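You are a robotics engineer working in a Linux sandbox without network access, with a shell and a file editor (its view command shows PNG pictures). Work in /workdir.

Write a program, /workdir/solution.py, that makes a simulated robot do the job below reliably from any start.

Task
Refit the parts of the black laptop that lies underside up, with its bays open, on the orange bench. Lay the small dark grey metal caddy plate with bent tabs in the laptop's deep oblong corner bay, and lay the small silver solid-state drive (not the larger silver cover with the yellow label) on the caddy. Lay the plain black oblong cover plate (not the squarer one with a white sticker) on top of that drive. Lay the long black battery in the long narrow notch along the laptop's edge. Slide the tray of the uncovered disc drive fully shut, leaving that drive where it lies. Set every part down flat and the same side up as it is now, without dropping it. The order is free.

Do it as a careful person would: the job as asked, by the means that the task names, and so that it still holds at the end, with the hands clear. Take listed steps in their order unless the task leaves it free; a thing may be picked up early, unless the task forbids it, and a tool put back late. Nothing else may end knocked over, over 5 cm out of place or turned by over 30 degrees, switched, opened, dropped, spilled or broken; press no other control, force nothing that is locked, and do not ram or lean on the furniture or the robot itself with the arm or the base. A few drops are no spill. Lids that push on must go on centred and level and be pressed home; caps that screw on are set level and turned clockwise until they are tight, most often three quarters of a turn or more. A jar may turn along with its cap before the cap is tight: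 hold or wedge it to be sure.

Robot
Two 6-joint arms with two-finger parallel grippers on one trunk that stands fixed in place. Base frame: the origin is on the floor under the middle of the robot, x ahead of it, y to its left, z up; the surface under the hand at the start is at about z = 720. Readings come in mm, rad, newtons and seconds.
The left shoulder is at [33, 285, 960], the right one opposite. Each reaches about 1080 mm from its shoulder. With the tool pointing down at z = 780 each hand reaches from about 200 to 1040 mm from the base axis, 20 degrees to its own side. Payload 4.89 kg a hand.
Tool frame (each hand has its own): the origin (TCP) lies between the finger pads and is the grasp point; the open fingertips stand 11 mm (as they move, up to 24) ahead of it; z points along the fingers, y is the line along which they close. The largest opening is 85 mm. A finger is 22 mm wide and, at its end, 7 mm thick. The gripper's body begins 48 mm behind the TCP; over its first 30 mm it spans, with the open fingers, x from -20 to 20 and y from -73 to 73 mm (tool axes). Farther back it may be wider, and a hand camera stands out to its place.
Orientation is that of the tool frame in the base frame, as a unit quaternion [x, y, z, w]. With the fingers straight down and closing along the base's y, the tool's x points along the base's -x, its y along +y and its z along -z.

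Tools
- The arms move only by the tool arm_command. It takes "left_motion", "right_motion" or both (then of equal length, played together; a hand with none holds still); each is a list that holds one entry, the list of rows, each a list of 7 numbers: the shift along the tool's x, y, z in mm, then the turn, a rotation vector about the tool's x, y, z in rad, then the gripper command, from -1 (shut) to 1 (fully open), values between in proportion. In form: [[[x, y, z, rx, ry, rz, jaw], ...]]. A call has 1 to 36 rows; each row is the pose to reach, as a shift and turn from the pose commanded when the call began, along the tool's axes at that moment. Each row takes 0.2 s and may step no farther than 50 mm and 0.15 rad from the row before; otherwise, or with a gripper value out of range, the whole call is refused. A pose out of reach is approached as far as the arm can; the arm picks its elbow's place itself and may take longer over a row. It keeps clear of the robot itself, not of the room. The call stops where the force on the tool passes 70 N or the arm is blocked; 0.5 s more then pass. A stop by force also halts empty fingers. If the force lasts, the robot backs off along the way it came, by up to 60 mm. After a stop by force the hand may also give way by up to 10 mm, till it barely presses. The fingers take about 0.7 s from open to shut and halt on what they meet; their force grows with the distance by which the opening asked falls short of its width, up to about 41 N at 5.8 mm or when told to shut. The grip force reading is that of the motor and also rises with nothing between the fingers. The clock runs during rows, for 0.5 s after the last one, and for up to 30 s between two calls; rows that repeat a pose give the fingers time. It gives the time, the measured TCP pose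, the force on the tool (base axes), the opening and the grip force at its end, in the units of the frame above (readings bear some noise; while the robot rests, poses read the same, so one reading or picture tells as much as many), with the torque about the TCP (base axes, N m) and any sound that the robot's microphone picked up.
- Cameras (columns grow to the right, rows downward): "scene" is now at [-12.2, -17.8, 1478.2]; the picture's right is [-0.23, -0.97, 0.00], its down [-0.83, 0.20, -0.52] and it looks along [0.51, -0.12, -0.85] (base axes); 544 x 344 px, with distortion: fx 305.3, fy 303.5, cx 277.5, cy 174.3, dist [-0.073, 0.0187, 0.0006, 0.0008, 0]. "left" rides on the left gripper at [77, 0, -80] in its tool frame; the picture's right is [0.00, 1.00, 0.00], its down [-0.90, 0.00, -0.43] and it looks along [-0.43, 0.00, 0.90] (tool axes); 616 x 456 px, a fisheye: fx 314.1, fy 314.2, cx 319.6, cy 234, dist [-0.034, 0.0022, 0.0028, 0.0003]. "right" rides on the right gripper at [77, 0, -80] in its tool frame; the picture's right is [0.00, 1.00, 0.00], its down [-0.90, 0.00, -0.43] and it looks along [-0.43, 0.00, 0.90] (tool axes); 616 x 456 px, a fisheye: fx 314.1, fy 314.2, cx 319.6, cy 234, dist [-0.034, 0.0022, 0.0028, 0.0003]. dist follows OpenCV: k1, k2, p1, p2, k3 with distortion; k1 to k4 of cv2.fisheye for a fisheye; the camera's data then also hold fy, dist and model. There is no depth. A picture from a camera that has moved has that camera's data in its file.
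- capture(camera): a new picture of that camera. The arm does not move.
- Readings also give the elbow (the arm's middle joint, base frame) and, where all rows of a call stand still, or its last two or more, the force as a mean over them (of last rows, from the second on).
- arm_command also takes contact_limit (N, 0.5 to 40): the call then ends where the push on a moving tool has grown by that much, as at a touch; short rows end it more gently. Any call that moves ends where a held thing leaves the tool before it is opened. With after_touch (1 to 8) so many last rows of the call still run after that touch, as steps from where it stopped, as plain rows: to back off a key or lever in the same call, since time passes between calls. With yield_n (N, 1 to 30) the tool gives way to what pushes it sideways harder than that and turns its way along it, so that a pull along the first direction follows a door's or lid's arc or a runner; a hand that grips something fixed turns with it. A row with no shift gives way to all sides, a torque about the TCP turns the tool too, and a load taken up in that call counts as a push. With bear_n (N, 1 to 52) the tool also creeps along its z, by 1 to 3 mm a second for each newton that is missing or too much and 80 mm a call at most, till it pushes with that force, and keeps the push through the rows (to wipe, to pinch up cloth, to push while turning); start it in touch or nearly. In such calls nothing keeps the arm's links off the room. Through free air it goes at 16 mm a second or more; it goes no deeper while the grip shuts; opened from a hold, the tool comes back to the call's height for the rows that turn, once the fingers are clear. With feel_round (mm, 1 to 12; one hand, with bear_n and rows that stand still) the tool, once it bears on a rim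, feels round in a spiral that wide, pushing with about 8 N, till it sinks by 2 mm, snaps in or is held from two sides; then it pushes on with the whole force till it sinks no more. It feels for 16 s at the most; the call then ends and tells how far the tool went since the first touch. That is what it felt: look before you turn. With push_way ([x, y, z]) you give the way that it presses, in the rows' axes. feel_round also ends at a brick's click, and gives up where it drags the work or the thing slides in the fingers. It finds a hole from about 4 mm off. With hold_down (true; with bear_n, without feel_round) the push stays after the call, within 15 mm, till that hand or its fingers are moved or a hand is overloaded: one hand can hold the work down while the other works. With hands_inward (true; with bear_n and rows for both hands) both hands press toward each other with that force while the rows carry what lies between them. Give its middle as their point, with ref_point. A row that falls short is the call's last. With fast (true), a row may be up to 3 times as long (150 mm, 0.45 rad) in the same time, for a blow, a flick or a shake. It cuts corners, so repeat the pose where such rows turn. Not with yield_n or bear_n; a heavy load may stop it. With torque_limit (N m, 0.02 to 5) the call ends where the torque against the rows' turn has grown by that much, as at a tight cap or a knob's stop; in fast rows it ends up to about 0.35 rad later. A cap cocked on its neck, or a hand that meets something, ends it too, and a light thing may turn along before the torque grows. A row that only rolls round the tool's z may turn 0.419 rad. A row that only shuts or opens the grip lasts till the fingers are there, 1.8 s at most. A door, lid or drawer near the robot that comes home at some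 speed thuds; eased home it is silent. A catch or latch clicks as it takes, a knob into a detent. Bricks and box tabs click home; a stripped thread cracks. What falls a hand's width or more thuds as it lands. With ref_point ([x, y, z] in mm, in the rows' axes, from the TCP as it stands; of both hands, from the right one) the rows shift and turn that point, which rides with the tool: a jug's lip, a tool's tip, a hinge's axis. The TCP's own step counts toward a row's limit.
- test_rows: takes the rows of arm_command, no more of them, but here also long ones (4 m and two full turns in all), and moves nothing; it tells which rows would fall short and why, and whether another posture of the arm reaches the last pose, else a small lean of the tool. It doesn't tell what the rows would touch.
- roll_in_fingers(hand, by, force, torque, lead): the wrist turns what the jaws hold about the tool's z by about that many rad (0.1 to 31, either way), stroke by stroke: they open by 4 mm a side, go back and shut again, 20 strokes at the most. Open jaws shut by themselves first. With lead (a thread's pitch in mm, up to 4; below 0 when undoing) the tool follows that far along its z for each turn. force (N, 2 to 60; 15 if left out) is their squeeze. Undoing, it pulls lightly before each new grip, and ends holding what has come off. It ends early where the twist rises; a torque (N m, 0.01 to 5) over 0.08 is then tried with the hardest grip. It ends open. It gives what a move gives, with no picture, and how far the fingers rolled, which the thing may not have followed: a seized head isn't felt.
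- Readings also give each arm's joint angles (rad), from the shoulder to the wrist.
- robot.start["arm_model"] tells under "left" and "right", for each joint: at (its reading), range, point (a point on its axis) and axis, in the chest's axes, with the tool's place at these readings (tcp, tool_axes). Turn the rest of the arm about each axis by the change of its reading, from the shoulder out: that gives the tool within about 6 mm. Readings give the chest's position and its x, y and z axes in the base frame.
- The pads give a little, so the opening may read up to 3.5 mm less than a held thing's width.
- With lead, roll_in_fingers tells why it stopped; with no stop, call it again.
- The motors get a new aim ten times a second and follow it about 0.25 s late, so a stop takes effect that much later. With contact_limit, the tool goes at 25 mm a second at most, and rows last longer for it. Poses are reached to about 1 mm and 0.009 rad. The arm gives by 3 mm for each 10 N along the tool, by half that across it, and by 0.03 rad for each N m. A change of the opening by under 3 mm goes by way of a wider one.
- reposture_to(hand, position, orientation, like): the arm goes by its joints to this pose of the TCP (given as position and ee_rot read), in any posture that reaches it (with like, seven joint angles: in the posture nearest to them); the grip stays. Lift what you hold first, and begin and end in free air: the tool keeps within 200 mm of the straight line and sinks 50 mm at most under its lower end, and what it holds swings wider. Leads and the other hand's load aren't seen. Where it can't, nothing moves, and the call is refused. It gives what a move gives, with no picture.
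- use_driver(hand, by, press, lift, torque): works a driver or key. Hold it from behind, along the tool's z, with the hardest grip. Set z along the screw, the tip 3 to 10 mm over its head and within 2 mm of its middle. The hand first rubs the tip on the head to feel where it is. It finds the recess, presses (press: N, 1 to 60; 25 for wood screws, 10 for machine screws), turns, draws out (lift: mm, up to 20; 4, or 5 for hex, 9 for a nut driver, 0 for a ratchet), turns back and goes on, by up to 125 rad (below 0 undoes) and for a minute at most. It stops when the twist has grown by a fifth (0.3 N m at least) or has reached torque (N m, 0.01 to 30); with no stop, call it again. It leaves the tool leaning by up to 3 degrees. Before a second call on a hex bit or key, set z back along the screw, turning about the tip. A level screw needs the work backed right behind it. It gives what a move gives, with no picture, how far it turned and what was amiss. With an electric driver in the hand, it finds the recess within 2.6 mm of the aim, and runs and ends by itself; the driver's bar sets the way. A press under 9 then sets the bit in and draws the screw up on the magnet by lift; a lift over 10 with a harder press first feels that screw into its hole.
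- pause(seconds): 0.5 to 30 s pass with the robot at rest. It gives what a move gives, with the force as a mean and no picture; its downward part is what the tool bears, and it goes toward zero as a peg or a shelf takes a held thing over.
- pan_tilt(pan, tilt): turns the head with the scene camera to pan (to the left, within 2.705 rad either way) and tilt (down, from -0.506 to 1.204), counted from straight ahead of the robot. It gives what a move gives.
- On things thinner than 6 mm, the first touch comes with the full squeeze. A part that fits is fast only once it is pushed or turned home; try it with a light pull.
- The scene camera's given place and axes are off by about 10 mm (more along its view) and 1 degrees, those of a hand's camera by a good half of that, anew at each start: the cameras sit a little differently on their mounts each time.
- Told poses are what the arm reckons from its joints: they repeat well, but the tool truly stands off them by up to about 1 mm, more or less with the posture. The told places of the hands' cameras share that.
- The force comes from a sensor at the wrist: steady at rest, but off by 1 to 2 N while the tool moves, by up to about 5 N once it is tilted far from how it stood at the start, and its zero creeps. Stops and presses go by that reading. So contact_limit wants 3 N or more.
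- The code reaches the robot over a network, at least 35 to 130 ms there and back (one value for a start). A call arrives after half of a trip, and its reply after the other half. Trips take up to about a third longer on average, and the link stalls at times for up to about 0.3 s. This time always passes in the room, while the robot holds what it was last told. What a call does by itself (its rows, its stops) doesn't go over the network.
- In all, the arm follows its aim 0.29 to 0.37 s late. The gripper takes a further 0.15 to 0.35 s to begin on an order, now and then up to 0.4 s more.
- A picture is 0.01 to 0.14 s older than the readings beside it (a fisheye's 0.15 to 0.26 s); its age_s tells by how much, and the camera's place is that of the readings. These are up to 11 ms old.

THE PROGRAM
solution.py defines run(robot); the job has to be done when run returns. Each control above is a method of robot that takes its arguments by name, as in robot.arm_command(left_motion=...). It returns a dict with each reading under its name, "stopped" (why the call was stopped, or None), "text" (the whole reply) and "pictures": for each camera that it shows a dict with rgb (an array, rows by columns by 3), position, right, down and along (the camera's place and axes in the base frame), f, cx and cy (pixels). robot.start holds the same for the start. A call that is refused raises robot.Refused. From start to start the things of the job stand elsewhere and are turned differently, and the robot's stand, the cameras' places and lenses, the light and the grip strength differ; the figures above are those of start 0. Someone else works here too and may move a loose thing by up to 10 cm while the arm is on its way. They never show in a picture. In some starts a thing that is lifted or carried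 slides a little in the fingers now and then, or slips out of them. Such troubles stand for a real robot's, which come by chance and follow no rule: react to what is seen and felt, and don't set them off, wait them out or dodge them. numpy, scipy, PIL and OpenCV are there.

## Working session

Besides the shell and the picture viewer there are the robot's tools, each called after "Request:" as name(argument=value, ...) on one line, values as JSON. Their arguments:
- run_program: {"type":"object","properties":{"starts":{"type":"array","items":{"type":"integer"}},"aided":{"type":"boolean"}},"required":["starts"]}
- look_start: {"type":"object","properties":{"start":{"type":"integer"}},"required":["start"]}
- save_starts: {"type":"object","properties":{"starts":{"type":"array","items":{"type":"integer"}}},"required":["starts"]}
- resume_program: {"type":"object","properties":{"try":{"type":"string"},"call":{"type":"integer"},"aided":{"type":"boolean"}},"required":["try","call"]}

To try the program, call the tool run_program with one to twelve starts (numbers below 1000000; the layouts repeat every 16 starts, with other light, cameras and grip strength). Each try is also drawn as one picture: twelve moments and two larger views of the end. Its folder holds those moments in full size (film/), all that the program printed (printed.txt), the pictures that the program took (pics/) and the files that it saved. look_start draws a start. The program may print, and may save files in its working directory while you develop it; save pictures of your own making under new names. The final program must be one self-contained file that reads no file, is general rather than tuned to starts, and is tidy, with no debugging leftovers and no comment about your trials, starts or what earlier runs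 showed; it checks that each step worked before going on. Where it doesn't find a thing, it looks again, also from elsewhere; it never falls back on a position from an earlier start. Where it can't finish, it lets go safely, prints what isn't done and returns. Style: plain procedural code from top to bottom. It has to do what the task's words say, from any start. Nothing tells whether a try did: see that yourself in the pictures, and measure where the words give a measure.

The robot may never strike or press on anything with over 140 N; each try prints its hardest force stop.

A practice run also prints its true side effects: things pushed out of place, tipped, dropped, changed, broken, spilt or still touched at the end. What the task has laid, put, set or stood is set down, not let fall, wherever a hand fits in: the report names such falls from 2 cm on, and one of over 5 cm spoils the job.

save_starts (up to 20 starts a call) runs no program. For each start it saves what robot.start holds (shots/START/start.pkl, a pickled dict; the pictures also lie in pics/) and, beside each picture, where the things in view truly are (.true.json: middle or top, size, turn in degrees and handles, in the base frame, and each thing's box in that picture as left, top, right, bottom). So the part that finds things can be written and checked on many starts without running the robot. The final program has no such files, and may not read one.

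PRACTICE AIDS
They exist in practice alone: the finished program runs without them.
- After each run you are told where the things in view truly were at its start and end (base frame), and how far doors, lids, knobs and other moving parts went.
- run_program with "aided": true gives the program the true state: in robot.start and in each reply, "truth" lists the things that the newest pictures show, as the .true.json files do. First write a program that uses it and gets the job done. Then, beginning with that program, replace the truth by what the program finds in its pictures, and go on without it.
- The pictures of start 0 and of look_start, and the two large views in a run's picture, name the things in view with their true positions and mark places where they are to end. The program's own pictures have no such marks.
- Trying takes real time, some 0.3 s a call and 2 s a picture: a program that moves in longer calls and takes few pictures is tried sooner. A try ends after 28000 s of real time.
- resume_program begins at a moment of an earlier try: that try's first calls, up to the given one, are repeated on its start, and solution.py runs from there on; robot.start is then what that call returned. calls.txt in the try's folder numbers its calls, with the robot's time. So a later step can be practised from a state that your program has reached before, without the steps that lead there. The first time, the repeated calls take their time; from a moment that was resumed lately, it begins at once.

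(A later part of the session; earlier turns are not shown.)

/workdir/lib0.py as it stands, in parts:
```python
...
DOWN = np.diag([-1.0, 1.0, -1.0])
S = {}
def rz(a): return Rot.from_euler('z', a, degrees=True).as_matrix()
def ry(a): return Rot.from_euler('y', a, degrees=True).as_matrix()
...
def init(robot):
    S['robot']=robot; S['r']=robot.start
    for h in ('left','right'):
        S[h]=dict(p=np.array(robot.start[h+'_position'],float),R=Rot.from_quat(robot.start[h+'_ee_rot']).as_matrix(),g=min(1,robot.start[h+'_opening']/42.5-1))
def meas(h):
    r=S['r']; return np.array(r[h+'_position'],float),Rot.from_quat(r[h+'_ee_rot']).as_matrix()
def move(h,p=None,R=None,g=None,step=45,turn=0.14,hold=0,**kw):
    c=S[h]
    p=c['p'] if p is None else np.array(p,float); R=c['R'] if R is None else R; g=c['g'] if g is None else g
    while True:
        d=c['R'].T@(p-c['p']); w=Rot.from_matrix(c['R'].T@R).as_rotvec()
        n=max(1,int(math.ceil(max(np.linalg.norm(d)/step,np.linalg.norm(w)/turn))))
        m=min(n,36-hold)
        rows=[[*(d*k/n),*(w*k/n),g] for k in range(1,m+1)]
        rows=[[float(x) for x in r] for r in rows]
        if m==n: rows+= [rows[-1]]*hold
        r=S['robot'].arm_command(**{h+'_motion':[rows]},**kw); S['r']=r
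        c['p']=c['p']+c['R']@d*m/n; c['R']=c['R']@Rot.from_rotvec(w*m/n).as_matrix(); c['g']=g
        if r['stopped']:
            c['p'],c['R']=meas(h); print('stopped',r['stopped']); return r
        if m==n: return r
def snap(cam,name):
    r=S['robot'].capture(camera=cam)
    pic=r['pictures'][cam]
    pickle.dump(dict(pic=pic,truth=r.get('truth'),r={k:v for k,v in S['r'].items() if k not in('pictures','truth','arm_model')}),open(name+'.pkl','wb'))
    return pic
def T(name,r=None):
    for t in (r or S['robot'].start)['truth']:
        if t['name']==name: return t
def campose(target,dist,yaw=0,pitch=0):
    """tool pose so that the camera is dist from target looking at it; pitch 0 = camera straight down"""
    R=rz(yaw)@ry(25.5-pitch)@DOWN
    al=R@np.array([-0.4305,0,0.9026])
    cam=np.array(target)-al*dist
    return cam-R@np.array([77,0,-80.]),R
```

Request:
run_program(starts=[0], aided=true)

```text
start 0: the program ran to its end; ended at 27 s after 21 calls; force stops 0; side effects: none; picture: runs/002_start0/film.png
truly, at the start (base frame, mm): disk caddy middle [266.0, 9.0, 720.0], turned 3.0 degrees; laptop disk bay top [640.0, -74.0, 739.0], turned -85.0 degrees; solid-state drive middle [948.0, 83.0, 747.0], turned -103.0 degrees; laptop battery middle [416.0, -76.0, 730.0], turned 98.0 degrees; laptop battery bay top [783.0, 56.0, 735.0], turned -85.0 degrees; service cover middle [344.0, -287.0, 721.0], turned 160.0 degrees; disc tray middle [653.0, 189.0, 756.0], slid to 60.0 (shut 0.0, open 95.0); hair dryer cord middle [543.0, -203.0, 726.0]; flat screwdriver middle [715.0, -171.0, 729.0], turned 11.0 degrees; mains tester middle [672.0, -161.0, 727.0], turned 5.0 degrees; driver bit middle [590.0, -312.0, 747.0], turned -87.0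 degrees; screw case middle [635.0, -319.0, 750.0], turned -91.0 degrees; prying pick middle [679.0, -306.0, 745.0], turned -91.0 degrees; laser sled middle [626.0, 197.0, 760.0], slid to 0.0 (shut 0.0, open 16.0); drive spindle middle [655.0, 172.0, 760.0], turned to -0.0 degrees (shut 0.0, open 360.0); near memory clip middle [667.0, 12.0, 748.0], turned to 0.0 degrees (shut 0.0, open 4.0)
truly, at the end (base frame, mm): disk caddy middle [266.0, 9.0, 720.0], turned 3.0 degrees; laptop disk bay top [640.0, -74.0, 739.0], turned -85.0 degrees; solid-state drive middle [948.0, 83.0, 747.0], turned -103.0 degrees; laptop battery middle [416.0, -76.0, 730.0], turned 98.0 degrees; laptop battery bay top [783.0, 56.0, 735.0], turned -85.0 degrees; service cover middle [344.0, -287.0, 721.0], turned 160.0 degrees; disc tray middle [653.0, 189.0, 756.0], slid to 60.0 (shut 0.0, open 95.0); black meter plug middle [618.0, 446.0, 758.0], turned -102.0 degrees; drive cover middle [350.0, 400.0, 723.0], turned -90.0 degrees; test lead middle [557.0, 375.0, 730.0]; network plug middle [553.0, 406.0, 724.0], turned -137.0 degrees; range dial middle [637.0, 402.0, 756.0], turned to -0.0 degrees (shut 0.0, open 330.0); zero knob middle [654.0, 358.0, 755.0], turned to -0.0 degrees (shut -90.0, open 90.0); white network cable middle [598.0, 532.0, 736.0]; test lead middle [657.0, 414.0, 748.0]; white usb lead middle [601.0, 529.0, 734.0]
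truly, parts that move: disc tray slides from 0 (shut) to 95 (open) mm: 60 at the start, 60 to 60 on the way, 60 at the end; laser sled slides from 0 (shut) to 16 (open) mm: 0 at the start, 0 to 0 on the way, 0 at the end; drive spindle turns from 0 (shut) to 360 (open) degrees: -0 at the start, -0 to -0 on the way, -0 at the end; near memory clip turns from 0 (shut) to 4 (open) degrees: 0 at the start, 0 to 0 on the way, 0 at the end; clear case lid turns from 0 (shut) to 180 (open) degrees: 180 at the start, 180 to 180 on the way, 180 at the end; black laptop lid turns from 0 (shut) to 125 (open) degrees: -0 at the start, -0 to -0 on the way, -0 at the end; far memory clip turns from 0 (shut) to 4 (open) degrees: 0 at the start, 0 to 0 on the way, 0 at the end; zero knob turns from -90 (shut) to 90 (open) degrees: -0 at the start, -0 to -0 on the way, -0 at the end
720.0], 'size': [74.0, 94.0, 6.0], 'yaw': 3.0, 'tilt': 4, 'foot_top_z': [715.0, 726.0]}, {'name': 'laptop disk bay', 'top': [640.0, -74.0, 739.0], 'size': [112.0, 77.0], 'yaw': -85.0}, {'name': 'solid-state drive', 'centre': [948.0, 83.0, 747.0], 'size'
['Refused', 'start']
time_s: 1.9
left_position: [449.9, 420.6, 1050.9]
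left_ee_rot: [0.0, 1.0, -0.004, 0.002]
left_force: [0.0, -0.3, 0.7]
left_moment: [0.07, 0.01, 0.0]
left_opening: 85.1
left_gripper_force: 0.1
left_joint angles: [-0.358, -0.284, 0.0, 2.049, 1.765, 1.562, -0.36]
left_elbow: [-50.0, 372.1, 1368.0]
right_position: [569.0, -178.5, 981.9]
right_ee_rot: [0.0, 1.0, 0.001, 0.0]
right_force: [0.5, 0.1, -1.0]
right_moment: [-0.01, 0.09, 0.0]
right_opening: 85.1
right_gripper_force: 0.0
right_joint angles: [0.202, 0.204, 0.0, 1.766, 1.969, 1.569, 0.202]
right_elbow: [142.9, -396.2, 1376.0]
left joints allow a turn about the tool's z of: [2.618, -3.316]
chest position: [-0.1, 0.0, 960.0]
chest axes: [[1.0, 0.0001, 0.0001], [-0.0001, 1.0, 0.0], [-0.0001, 0.0, 1.0]]
head pan, tilt: [-0.236, 1.025]
dict_keys(['stopped', 'text', 'time_s', 'left_position', 'left_ee_rot', 'left_force', 'left_moment', 'left_opening', 'left_gripper_force', 'left_joint angles', 'left_elbow', 'right_position', 'right_ee_rot', 'right_force', 'right_moment', 'right_opening', 'right_gripper_force', 'right_joint angles', 'right_elbow', "left joints allow a turn about the tool's z of", 'chest position', 'chest axes', 'head pan, tilt', 'truth', 'pictures']) []
lap [725.1  30.  969.6] [716.8, 20.2, 969.9] 4.1 [0.372, 1.185, 0.0, 0.103, 0.899, 1.419, 0.339]
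bay [675.1 -74.  829.6] [669.3, -82.9, 827.9] 6.3 [0.271, 0.846, 0.0, 1.124, 1.569, 1.457, 0.244]
bay2 [612.4 -74.  832.4] [607.0, -82.9, 828.6] 8.5 [0.379, 0.525, 0.0, 1.885, 2.67, 1.669, 0.367]
bay3 [630.6 -99.9 832.4] [625.1, -109.0, 829.6] 11.4 [0.211, 0.517, 0.0, 1.861, 2.539, 1.354, -0.995]
bbay [801.1  56.  844.3] [790.4, 42.8, 846.0] 14.3 [0.382, 1.363, 0.0, 0.065, 1.215, 1.478, 0.34]
tray [671.1 170.  854.3] [657.3, 152.5, 852.3] 16.3 [0.564, 1.063, 0.0, 0.658, 1.527, 1.442, 0.517]
ssd [939.8  83.  850.6] [772.2, 117.3, 853.9] 17.8 [0.478, 1.384, 0.0, 0.019, 1.304, 1.508, 0.45]
bat [451.1 -76.  824.6] [287.6, -55.8, 878.5] 21.6 [0.534, 0.223, 0.0, 2.016, 1.754, 1.304, 0.438]
cov [ 379.1 -287.   814.6] [221.2, -268.1, 873.9] 23.7 [0.065, -0.229, 0.0, 2.464, 1.684, 1.541, 0.023]
cad [296.4  26.5 814.6] [129.9, 42.2, 886.9] 26.4 [0.981, 0.286, 0.0, 1.904, 1.721, 1.3, 0.351]
```

```bash
cd /workdir; ls -R runs/002_start0 | head -60; cat runs/002_start0/calls.txt | cut -c1-200 | head; cat > vw.py <<'E'
import pickle,cv2,numpy as np,sys,glob,os
def load(run,n):
    f=glob.glob(f'runs/{run}*/**/{n}.pkl',recursive=True)[0]
    return pickle.load(open(f,'rb'))
def gam(im,g=0.6): return (255*(im/255.)**g).astype(np.uint8)
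if __name__=='__main__':
    run=sys.argv[1]; sc=float(sys.argv[2]); ims=[]
    for n in sys.argv[3:]:
        im=gam(load(run,n)['pic']['rgb'][...,::-1]); im=cv2.resize(im,None,fx=sc,fy=sc,interpolation=cv2.INTER_CUBIC)
        cv2.putText(im,n,(5,20),0,0.7,(0,255,0),2); ims.append(im)
    c=1 if len(ims)==1 else 2 if len(ims)<5 else 3
    while len(ims)%c: ims.append(ims[0]*0)
    cv2.imwrite('v/a.png',np.vstack([np.hstack(ims[i:i+c]) for i in range(0,len(ims),c)]))
E
python3 vw.py 002 1.5 bay bay2 bay3 tray
```

```text
runs/002_start0:
bat.pkl
bay.pkl
bay2.pkl
bay3.pkl
bbay.pkl
cad.pkl
calls.txt
cov.pkl
film
film.png
lap.pkl
pics
printed.txt
solution.py
ssd.pkl
tray.pkl

runs/002_start0/film:
00_0s.png
01_0s.png
02_6s.png
03_6s.png
04_11s.png
05_11s.png
06_18s.png
07_18s.png
08_24s.png
09_24s.png
10_27s.png
11_27s.png

runs/002_start0/pics:
000_left.json
000_left.png
000_right.json
000_right.png
000_scene.json
000_scene.png
003_right.json
003_right.png
006_right.json
006_right.png
008_right.json
008_right.png
011_right.json
011_right.png
013_right.json
013_right.png
015_right.json
015_right.png
018_right.json
018_right.png
020_right.json
020_right.png
023_right.json
023_right.png
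025_right.json
025_right.png
1 1.9 s arm_command
2 4.1 s arm_command
3 4.1 s capture
4 6.3 s arm_command
5 6.4 s capture
6 8.5 s arm_command
7 8.5 s capture
8 11.4 s arm_command
9 11.5 s capture
10 14.3 s arm_command
```

View /workdir/v/a.png

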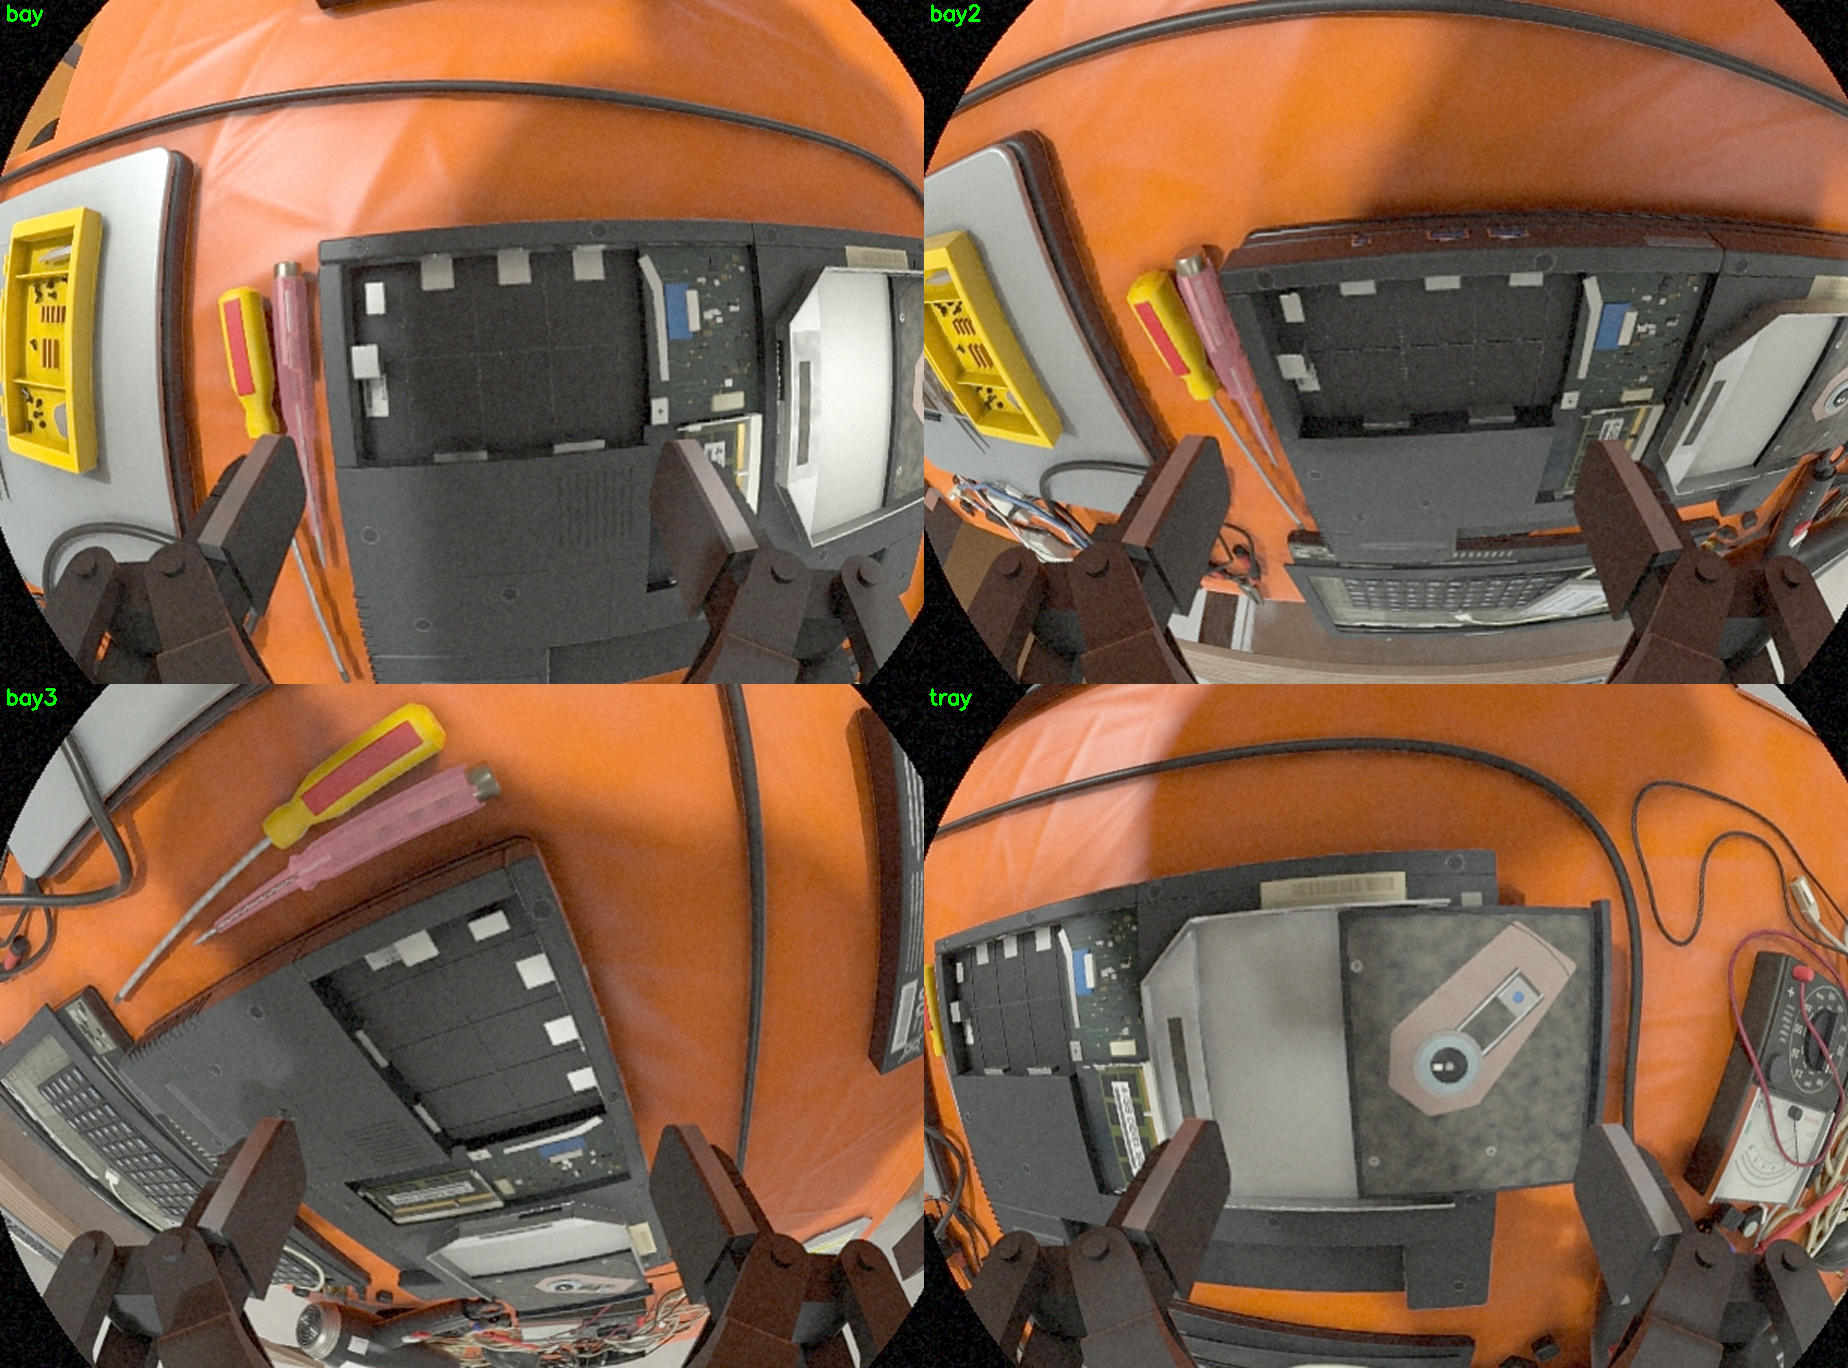

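```bash
cd /workdir; cat > kin.py <<'E'
import numpy as np,pickle
from scipy.spatial.transform import Rotation as Rot
from lib0 import rz,ry,rx,DOWN,campose
s0=pickle.load(open('shots/0/start.pkl','rb'))
def fk(h,q,s=s0):
    m=s['arm_model'][h]; R=np.eye(3); t=np.zeros(3); J=[]
    for a,p,q0,qq in zip(m['axis'],m['point'],m['at'],q):
        a=np.array(a);p=np.array(p)
        J.append((R@a,R@p+t))
        r=Rot.from_rotvec(a*(qq-q0)).as_matrix()
        t=t+R@(p-r@p); R=R@r
    return R@m['tcp']+t+[0,0,960], R@np.array(m['tool_axes']).T, J
def ik(h,p,R,q=None,s=s0):
    q=np.array(s['arm_model'][h]['at'] if q is None else q,float)
    rg=np.array(s['arm_model'][h]['range'])
    for it in range(150):
        P,Q,J=fk(h,q,s)
        e=np.r_[(p-P)/300,Rot.from_matrix(R@Q.T).as_rotvec()]
        if np.abs(e).max()<1e-4: break
        A=np.array([np.r_[np.cross(a,P-[0,0,960]-o)/300,a] for a,o in J]).T
        dq=A.T@np.linalg.solve(A@A.T+1e-3*np.eye(6),e)
        q=np.clip(q+dq*min(1,0.3/np.abs(dq).max()),rg[:,0],rg[:,1])
    return q,np.abs(e).max()<2e-3
if __name__=='__main__':
    for P in ([948,83,750],[998,133,750],[948,33,750],[898,33,750]):
        for lean in (0,6,10,15,20,25,30):
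            q,ok=ik('left',np.array(P),rz(-13)@ry(-lean)@DOWN); print(P,lean,ok,q.round(2))
    for h in ('left','right'):
      for P in ([783,56,735],[833,106,735],[733,6,735]):
        for yaw in (95,-85):
          q,ok=ik(h,np.array(P),rz(yaw)@DOWN); print(h,P,yaw,ok,q.round(2))
E
python3 kin.py; python3 vw.py 002 1.5 lap bbay bat cov
```

```text
[948, 83, 750] 0 False [ 0.22  1.69  0.    0.03  1.34  1.57 -0.01]
[948, 83, 750] 6 True [ 0.22  1.49  0.    0.11  1.71  1.57 -0.01]
[948, 83, 750] 10 True [ 0.22  1.36  0.    0.41  1.95  1.57 -0.01]
[948, 83, 750] 15 True [ 0.22  1.29  0.    0.6   2.15  1.57 -0.01]
[948, 83, 750] 20 True [ 0.22  1.24  0.    0.73  2.32  1.57 -0.01]
[948, 83, 750] 25 True [ 0.22  1.22  0.    0.83  2.48  1.57 -0.01]
[948, 83, 750] 30 True [ 0.22  1.2   0.    0.91  2.64  1.57 -0.01]
[998, 133, 750] 0 False [ 0.16  1.76  0.    0.03  1.14  1.57 -0.07]
[998, 133, 750] 6 False [ 0.16  1.72  0.    0.03  1.43  1.56 -0.07]
[998, 133, 750] 10 False [ 0.16  1.69  0.    0.03  1.6   1.56 -0.07]
[998, 133, 750] 15 True [ 0.16  1.47  0.    0.22  1.95  1.55 -0.07]
[998, 133, 750] 20 True [ 0.15  1.37  0.    0.47  2.19  1.55 -0.07]
[998, 133, 750] 25 True [ 0.15  1.32  0.    0.62  2.37  1.54 -0.07]
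[998, 133, 750] 30 True [ 0.15  1.29  0.    0.72  2.53  1.53 -0.07]
[948, 33, 750] 0 False [0.27 1.71 0.   0.03 1.25 1.57 0.04]
[948, 33, 750] 6 False [0.27 1.69 0.   0.03 1.5  1.57 0.05]
[948, 33, 750] 10 False [0.27 1.57 0.   0.03 1.72 1.58 0.05]
[948, 33, 750] 15 True [0.28 1.38 0.   0.4  2.04 1.58 0.05]
[948, 33, 750] 20 True [0.28 1.32 0.   0.58 2.24 1.59 0.05]
[948, 33, 750] 25 True [0.28 1.28 0.   0.7  2.41 1.59 0.05]
[948, 33, 750] 30 True [0.28 1.26 0.   0.79 2.57 1.6  0.04]
[898, 33, 750] 0 True [0.29 1.45 0.   0.18 1.62 1.57 0.06]
[898, 33, 750] 6 True [0.29 1.29 0.   0.53 1.92 1.58 0.06]
[898, 33, 750] 10 True [0.29 1.24 0.   0.66 2.07 1.58 0.06]
[898, 33, 750] 15 True [0.29 1.2  0.   0.79 2.25 1.59 0.06]
[898, 33, 750] 20 True [0.29 1.17 0.   0.89 2.41 1.59 0.06]
[898, 33, 750] 25 True [0.29 1.15 0.   0.97 2.56 1.6  0.06]
[898, 33, 750] 30 True [0.3  1.14 0.   1.04 2.71 1.61 0.06]
left [783, 56, 735] 95 True [0.3  1.03 0.   1.09 2.12 1.57 1.96]
left [783, 56, 735] -85 True [ 0.3   1.03  0.    1.09  2.12  1.57 -1.18]
left [833, 106, 735] 95 True [0.22 1.09 0.   0.97 2.05 1.57 1.88]
left [833, 106, 735] -85 True [ 0.22  1.09  0.    0.97  2.05  1.57 -1.26]
left [733, 6, 735] 95 True [0.38 0.98 0.   1.18 2.16 1.57 2.04]
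left [733, 6, 735] -85 True [ 0.38  0.98  0.    1.18  2.16  1.57 -1.1 ]
right [783, 56, 735] 95 True [ 0.43  1.17  0.    0.78  1.96  1.57 -1.23]
right [783, 56, 735] -85 True [0.43 1.17 0.   0.78 1.96 1.57 1.91]
right [833, 106, 735] 95 False [ 0.45  1.61  0.    0.03  1.48  1.57 -1.2 ]
right [833, 106, 735] -85 False [0.45 1.61 0.   0.03 1.48 1.57 1.94]
right [733, 6, 735] 95 True [ 0.4   1.    0.    1.15  2.15  1.57 -1.26]
right [733, 6, 735] -85 True [0.4  1.   0.   1.15 2.15 1.57 1.88]
```

View /workdir/runs/002_start0/film.png

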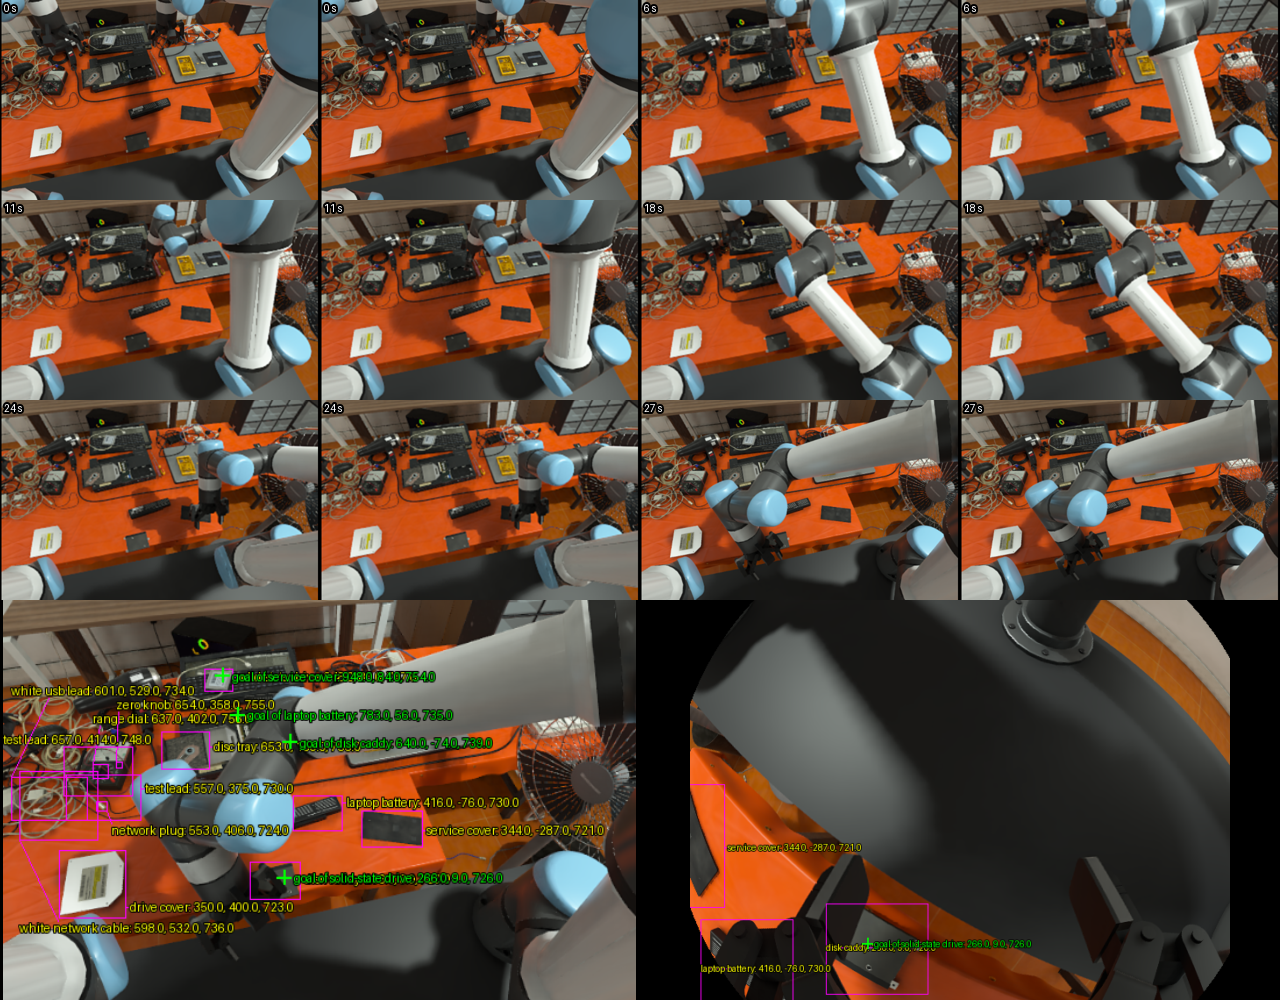

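```bash
cd /workdir; python3 - <<'E'
s=open('lib0.py').read()
a=s.index('def move'); b=s.index('def snap')
s=s[:a]+'''def move(h,p=None,R=None,g=None,step=45,turn=0.14,hold=0,**kw):
    c=S[h]
    p=c['p'] if p is None else np.array(p,float); R=c['R'] if R is None else R; g=c['g'] if g is None else g
    while True:
        P,Q=meas(h)
        d=Q.T@(p-P); w=Rot.from_matrix(Q.T@R).as_rotvec()
        n=max(1,int(math.ceil(max(np.linalg.norm(d)/step,np.linalg.norm(w)/turn))))
        m=min(n,36-hold)
        rows=[[*(d*k/n),*(w*k/n),g] for k in range(1,m+1)]
        rows=[[float(x) for x in r] for r in rows]
        if m==n: rows+= [rows[-1]]*hold
        r=S['robot'].arm_command(**{h+'_motion':[rows]},**kw); S['r']=r
        c['p'],c['R'],c['g']=p,R,g
        if r['stopped']:
            c['p'],c['R']=meas(h); print('stopped',r['stopped']); return r
        if m==n: return r
def err(h):
    P,Q=meas(h); c=S[h]
    return (P-c['p']).round(1),np.degrees(Rot.from_matrix(Q@c['R'].T).as_rotvec()).round(2)
'''+s[b:]
open('lib0.py','w').write(s)
E
cat > plan1.py <<'E'
VIEWS=[('left','lap1',[690,30,745],330,0,15),('left','lap2',[690,30,745],260,-60,20),('left','bay',[640,-74,745],170,-40,5),('left','bay2',[640,-74,745],170,-85,35),('left','bay3',[640,-74,745],170,5,45),('left','bay4',[640,-74,745],170,95,5),
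('left','bbay',[783,56,745],190,0,10),('left','bbay2',[783,56,745],190,-85,35),('left','bbay3',[783,56,745],190,95,5),('left','bbay4',[783,56,745],190,-150,15),
('left','ssd',[948,83,750],190,-13,45),('left','ssd2',[948,83,750],170,-60,50),('left','ssd3',[940,83,750],150,-13,30),('left','ssd4',[940,83,750],170,30,50),
('left','tray',[653,170,755],190,0,5),('left','tray2',[653,210,755],190,-85,50),('left','tray3',[653,150,755],190,5,50),('left','tray4',[653,120,755],190,95,25),
('left','cad',[266,9,720],160,-40,0),('left','cad2',[266,9,720],160,-90,40),('left','cad3',[266,9,720],160,0,40),('left','cad4',[266,9,720],160,-150,35),
('left',None,[450,420,900],300,0,25),
('right','bat',[416,-76,730],200,0,0),('right','bat2',[416,-76,730],170,10,45),('right','bat3',[416,-76,730],170,100,30),('right','bat4',[416,-76,730],170,150,30),('right','cov',[344,-287,720],170,0,0),('right','cov2',[344,-287,720],160,70,45)]
E
python3 - <<'E'
import sys; sys.path.insert(0,'/workdir')
from kin import *; from plan1 import VIEWS
q={'left':None,'right':None}
for h,nm,t,d,yaw,pitch in VIEWS:
    p,R=campose(t,d,yaw,pitch); qq,ok=ik(h,p,R,q[h]); q[h]=qq; print(nm,p.round(),ok,qq.round(2))
E
```

```text
lap1 [666.  30. 971.] True [0.36 0.66 0.   1.08 1.58 1.51 0.36]
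lap2 [680.  47. 902.] True [ 0.38  0.68  0.    1.26  1.86  1.63 -0.67]
bay [662. -93. 812.] True [ 0.55  1.13  0.    0.6   1.38  1.62 -0.14]
bay2 [639. -66. 818.] True [ 0.47  0.76  0.    1.41  2.26  1.43 -1.  ]
bay3 [619. -76. 816.] True [0.62 0.74 0.   1.54 2.54 1.79 0.67]
bay4 [637. -45. 812.] True [0.39 0.72 0.   1.58 2.46 1.25 2.08]
bbay [803.  56. 834.] True [0.27 1.15 0.   0.51 1.41 1.5  0.26]
bbay2 [781.  76. 834.] True [ 0.23  0.84  0.    1.19  2.08  1.41 -1.25]
bbay3 [781.  83. 832.] False [ 0.16  0.81  0.    1.3   2.21  1.22 -3.05]
bbay4 [773.  50. 836.] True [ 0.35  0.85  0.    1.19  2.16  1.71 -2.27]
ssd [914.  91. 835.] True [ 0.22  1.04  0.    0.91  2.29  1.57 -0.01]
ssd2 [935. 106. 818.] True [ 0.11  1.11  0.    0.82  2.19  1.23 -0.89]
ssd3 [948.  81. 806.] False [ 0.22  1.53  0.    0.03  1.49  1.57 -0.  ]
ssd4 [917.  70. 818.] True [0.32 1.16 0.   0.73 2.18 1.89 0.8 ]
tray [681. 170. 842.] True [0.16 0.75 0.   1.27 1.66 1.51 0.15]
tray2 [649. 252. 836.] True [-0.12  0.48  0.    1.89  2.35  1.14 -1.6 ]
tray3 [611. 146. 836.] True [0.3  0.48 0.   2.05 2.92 1.73 0.36]
tray4 [653. 116. 847.] True [0.27 0.58 0.   1.61 2.19 1.56 1.93]
cad [293. -14. 775.] True [0.78 0.54 0.   1.86 1.95 1.53 0.08]
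cad2 [266.  17. 784.] True [ 0.69  0.31  0.    2.44  2.91  1.38 -0.87]
cad3 [258.   9. 784.] True [0.93 0.35 0.   2.35 2.86 1.77 0.92]
cad4 [268.  10. 785.] True [ 0.72  0.32  0.    2.27  2.54  1.41 -1.9 ]
None [ 400.  420. 1091.] True [-0.4  -0.43  0.    2.03  1.59  1.57 -0.4 ]
bat [451. -76. 825.] True [0.38 0.48 0.   1.79 1.86 1.41 0.35]
bat2 [395. -80. 801.] True [0.58 0.35 0.   2.39 3.06 1.7  0.38]
bat3 [416. -78. 804.] True [ 0.45  0.33  0.    2.19  2.54  1.5  -1.29]
bat4 [418. -77. 804.] True [ 0.46  0.35  0.    2.14  2.44  1.51 -2.16]
cov [ 379. -287.  785.] True [-0.    0.27  0.    2.28  2.1   1.57 -0.  ]
cov2 [ 339. -300.  783.] True [-0.38 -0.01  0.    2.84  2.81  1.23 -1.6 ]
```

```bash
cd /workdir; python3 - <<'E'
s=open('plan1.py').read()
s=s.replace("('left','bbay',[783,56,745],190,0,10),('left','bbay2',[783,56,745],190,-85,35),('left','bbay3',[783,56,745],190,95,5),","('left','bbay3',[783,56,745],190,95,5),('left','bbay',[783,56,745],190,0,10),('left','bbay2',[783,56,745],190,-85,35),").replace("150,-13,30","160,-13,37")
open('plan1.py','w').write(s)
E
cat lib0.py plan1.py > solution.py; cat >> solution.py <<'E'
def run(robot):
    init(robot)
    r=move('right',[400,-480,1050])
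    for h,nm,t,d,yaw,pitch in VIEWS:
        p,R=campose(t,d,yaw,pitch)
        r=move(h,p,R,hold=2)
        print(nm,p.round(1),err(h),r['time_s'],r[h+'_joint angles'],r[h+'_force'])
        if nm: snap(h,nm)
E
```

```text
(no output)
```

Request:
run_program(starts=[0], aided=true)

```text
start 0: the program ran to its end; ended at 97 s after 58 calls; force stops 0; side effects: none; picture: runs/003_start0/film.png
truly, at the start (base frame, mm): disk caddy middle [266.0, 9.0, 720.0], turned 3.0 degrees; laptop disk bay top [640.0, -74.0, 739.0], turned -85.0 degrees; solid-state drive middle [948.0, 83.0, 747.0], turned -103.0 degrees; laptop battery middle [416.0, -76.0, 730.0], turned 98.0 degrees; laptop battery bay top [783.0, 56.0, 735.0], turned -85.0 degrees; service cover middle [344.0, -287.0, 721.0], turned 160.0 degrees; disc tray middle [653.0, 189.0, 756.0], slid to 60.0 (shut 0.0, open 95.0); hair dryer cord middle [543.0, -203.0, 726.0]; flat screwdriver middle [715.0, -171.0, 729.0], turned 11.0 degrees; mains tester middle [672.0, -161.0, 727.0], turned 5.0 degrees; driver bit middle [590.0, -312.0, 747.0], turned -87.0 degrees; screw case middle [635.0, -319.0, 750.0], turned -91.0 degrees; prying pick middle [679.0, -306.0, 745.0], turned -91.0 degrees; laser sled middle [626.0, 197.0, 760.0], slid to 0.0 (shut 0.0, open 16.0); drive spindle middle [655.0, 172.0, 760.0], turned to -0.0 degrees (shut 0.0, open 360.0); near memory clip middle [667.0, 12.0, 748.0], turned to 0.0 degrees (shut 0.0, open 4.0)
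truly, at the end (base frame, mm): disk caddy middle [266.0, 9.0, 720.0], turned 3.0 degrees; laptop disk bay top [640.0, -74.0, 739.0], turned -85.0 degrees; solid-state drive middle [948.0, 83.0, 747.0], turned -103.0 degrees; laptop battery middle [416.0, -76.0, 730.0], turned 98.0 degrees; laptop battery bay top [783.0, 56.0, 735.0], turned -85.0 degrees; service cover middle [344.0, -287.0, 721.0], turned 160.0 degrees; disc tray middle [653.0, 189.0, 756.0], slid to 60.0 (shut 0.0, open 95.0); hair dryer cord middle [543.0, -203.0, 726.0]; screw case middle [635.0, -319.0, 750.0], turned -91.0 degrees; laptop screw middle [639.0, -337.0, 746.0], turned -84.0 degrees; clear case lid middle [633.0, -400.0, 756.0], turned to 180.0 degrees (shut 0.0, open 180.0); rosin lump middle [642.0, -393.0, 744.0], turned -90.0 degrees; eraser middle [638.0, -424.0, 746.0], turned -111.0 degrees; flat screwdriver middle [715.0, -171.0, 729.0], turned 11.0 degrees; mains tester middle [672.0, -161.0, 727.0], turned 5.0 degrees; prying pick middle [679.0, -306.0, 745.0], turned -91.0 degrees
truly, parts that move: disc tray slides from 0 (shut) to 95 (open) mm: 60 at the start, 60 to 60 on the way, 60 at the end; laser sled slides from 0 (shut) to 16 (open) mm: 0 at the start, 0 to 0 on the way, 0 at the end; drive spindle turns from 0 (shut) to 360 (open) degrees: -0 at the start, -0 to -0 on the way, -0 at the end; near memory clip turns from 0 (shut) to 4 (open) degrees: 0 at the start, 0 to 0 on the way, 0 at the end; floor fan vanes turns from 0 (shut) to 180 (open) degrees: 0 at the start, 0 to 0 on the way, 0 at the end; zero knob turns from -90 (shut) to 90 (open) degrees: -0 at the start, -0 to -0 on the way, -0 at the end; range dial turns from 0 (shut) to 330 (open) degrees: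 -0 at the start, -0 to -0 on the way, -0 at the end; black laptop lid turns from 0 (shut) to 125 (open) degrees: -0 at the start, -0 to -0 on the way, -0 at the end
83, 1.571, -0.01] [-0.2, 0.3, -0.3]
ssd4 [916.6  69.5 818.4] (array([ 0.4, -0.7, -0.1]), array([0.09, 0.02, 0.14])) 42.7 [0.326, 1.159, 0.0, 0.724, 2.175, 1.888, 0.803] [-0.1, 0.9, -0.3]
tray [680.6 170.  842.4] (array([ 0. , -0.6,  1. ]), array([-0.23,  0.12,  0.04])) 45.3 [0.161, 0.745, 0.0, 1.265, 1.656, 1.511, 0.15] [0.1, -0.3, 0.6]
tray2 [649.3 252.1 836.3] (array([ 0.6,  0.7, -0.1]), array([-0.01, -0.03,  0.23])) 48.8 [-0.117, 0.476, 0.0, 1.892, 2.358, 1.143, -1.597] [-0.2, 0.8, -1.0]
tray3 [610.9 146.3 836.3] (array([-0.3, -0.7,  0.1]), array([ 0.36,  0.25, -0.23])) 52.4 [0.307, 0.478, 0.0, 2.044, 2.915, 1.733, 0.356] [-0.4, 0.6, -1.1]
tray4 [653.3 116.  846.5] (array([-0.8,  0.9, -0. ]), array([-0.05, -0.39,  0.19])) 55.9 [0.267, 0.574, 0.0, 1.62, 2.206, 1.562, 1.929] [-0.8, 0.8, 0.0]
cad [292.9 -13.5 774.6] (array([-0.5,  0.5,  1.6]), array([ 0.05,  0.07, -0.18])) 60.6 [0.784, 0.538, 0.0, 1.857, 1.95, 1.536, 0.075] [-0.6, 0.3, 1.0]
cad2 [266.   17.3 784.4] (array([ 0.2, -0.3,  0.3]), array([-0.29, -0.02, -0.16])) 63.4 [0.684, 0.307, 0.0, 2.447, 2.92, 1.374, -0.873] [0.2, 0.9, -0.7]
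cad3 [257.7   9.  784.4] (array([ 0.1,  0.4, -0.1]), array([-0.16,  0.14,  0.33])) 66.9 [0.932, 0.353, 0.0, 2.351, 2.857, 1.772, 0.922] [0.2, 0.6, -1.0]
cad4 [268.3  10.3 784.9] (array([-0.1, -0.2,  0.1]), array([ 0.18,  0.28, -0.36])) 71.9 [0.717, 0.323, 0.0, 2.264, 2.525, 1.414, -1.911] [-0.9, 0.7, -0.2]
None [ 399.5  420.  1091.2] (array([-2.9,  0.1,  1.1]), array([ 0.23, -0.27,  0.23])) 76.8 [-0.407, -0.443, 0.0, 2.039, 1.593, 1.574, -0.401] [-0.3, 0.5, -0.4]
bat [451.1 -76.  824.6] (array([-0.7,  0.6,  0.6]), array([ 0.05, -0.09,  0.22])) 80.1 [0.384, 0.48, 0.0, 1.792, 1.859, 1.408, 0.347] [-0.5, -2.1, 0.7]
bat2 [395.4 -79.6 800.5] (array([ 0.2, -0.9,  0.5]), array([-0.06,  0.08, -0.23])) 82.4 [0.576, 0.349, 0.0, 2.395, 3.056, 1.703, 0.384] [0.8, 1.3, -1.6]
bat3 [416.3 -77.9 803.5] (array([ 0.2, -0.1, -0.5]), array([-0.04,  0.17,  0.07])) 86.0 [0.45, 0.332, 0.0, 2.19, 2.539, 1.494, -1.295] [0.4, -0.6, 0.6]
bat4 [417.7 -77.  803.5] (array([-0.3,  0.7,  0.4]), array([-0.11,  0.16, -0.26])) 88.5 [0.459, 0.346, 0.0, 2.138, 2.436, 1.504, -2.155] [0.0, -0.7, -0.3]
cov [ 379.1 -287.   784.6] (array([ 0.8, -0.1, -1.3]), array([ 0.16, -0.32,  0.2 ])) 93.5 [-0.003, 0.269, 0.0, 2.279, 2.108, 1.571, -0.009] [-0.1, -2.3, 1.0]
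cov2 [ 339.3 -300.   783.4] (array([4.9, 1.7, 0.7]), array([-3.08,  4.47, -7.58])) 96.4 [-0.288, 0.003, 0.0, 2.784, 2.793, 1.306, -1.37] [1.3, 0.7, -0.3]
```

```bash
cd /workdir; python3 vw.py 003 1.3 cad cad2 cad3 cad4; cp v/a.png v/b.png;  python3 vw.py 003 1.3 ssd ssd2 ssd3 ssd4; cp v/a.png v/c.png; python3 vw.py 003 1.3 bbay bbay2 bbay3 bbay4; cp v/a.png v/d.png
```

```text
(no output)
```

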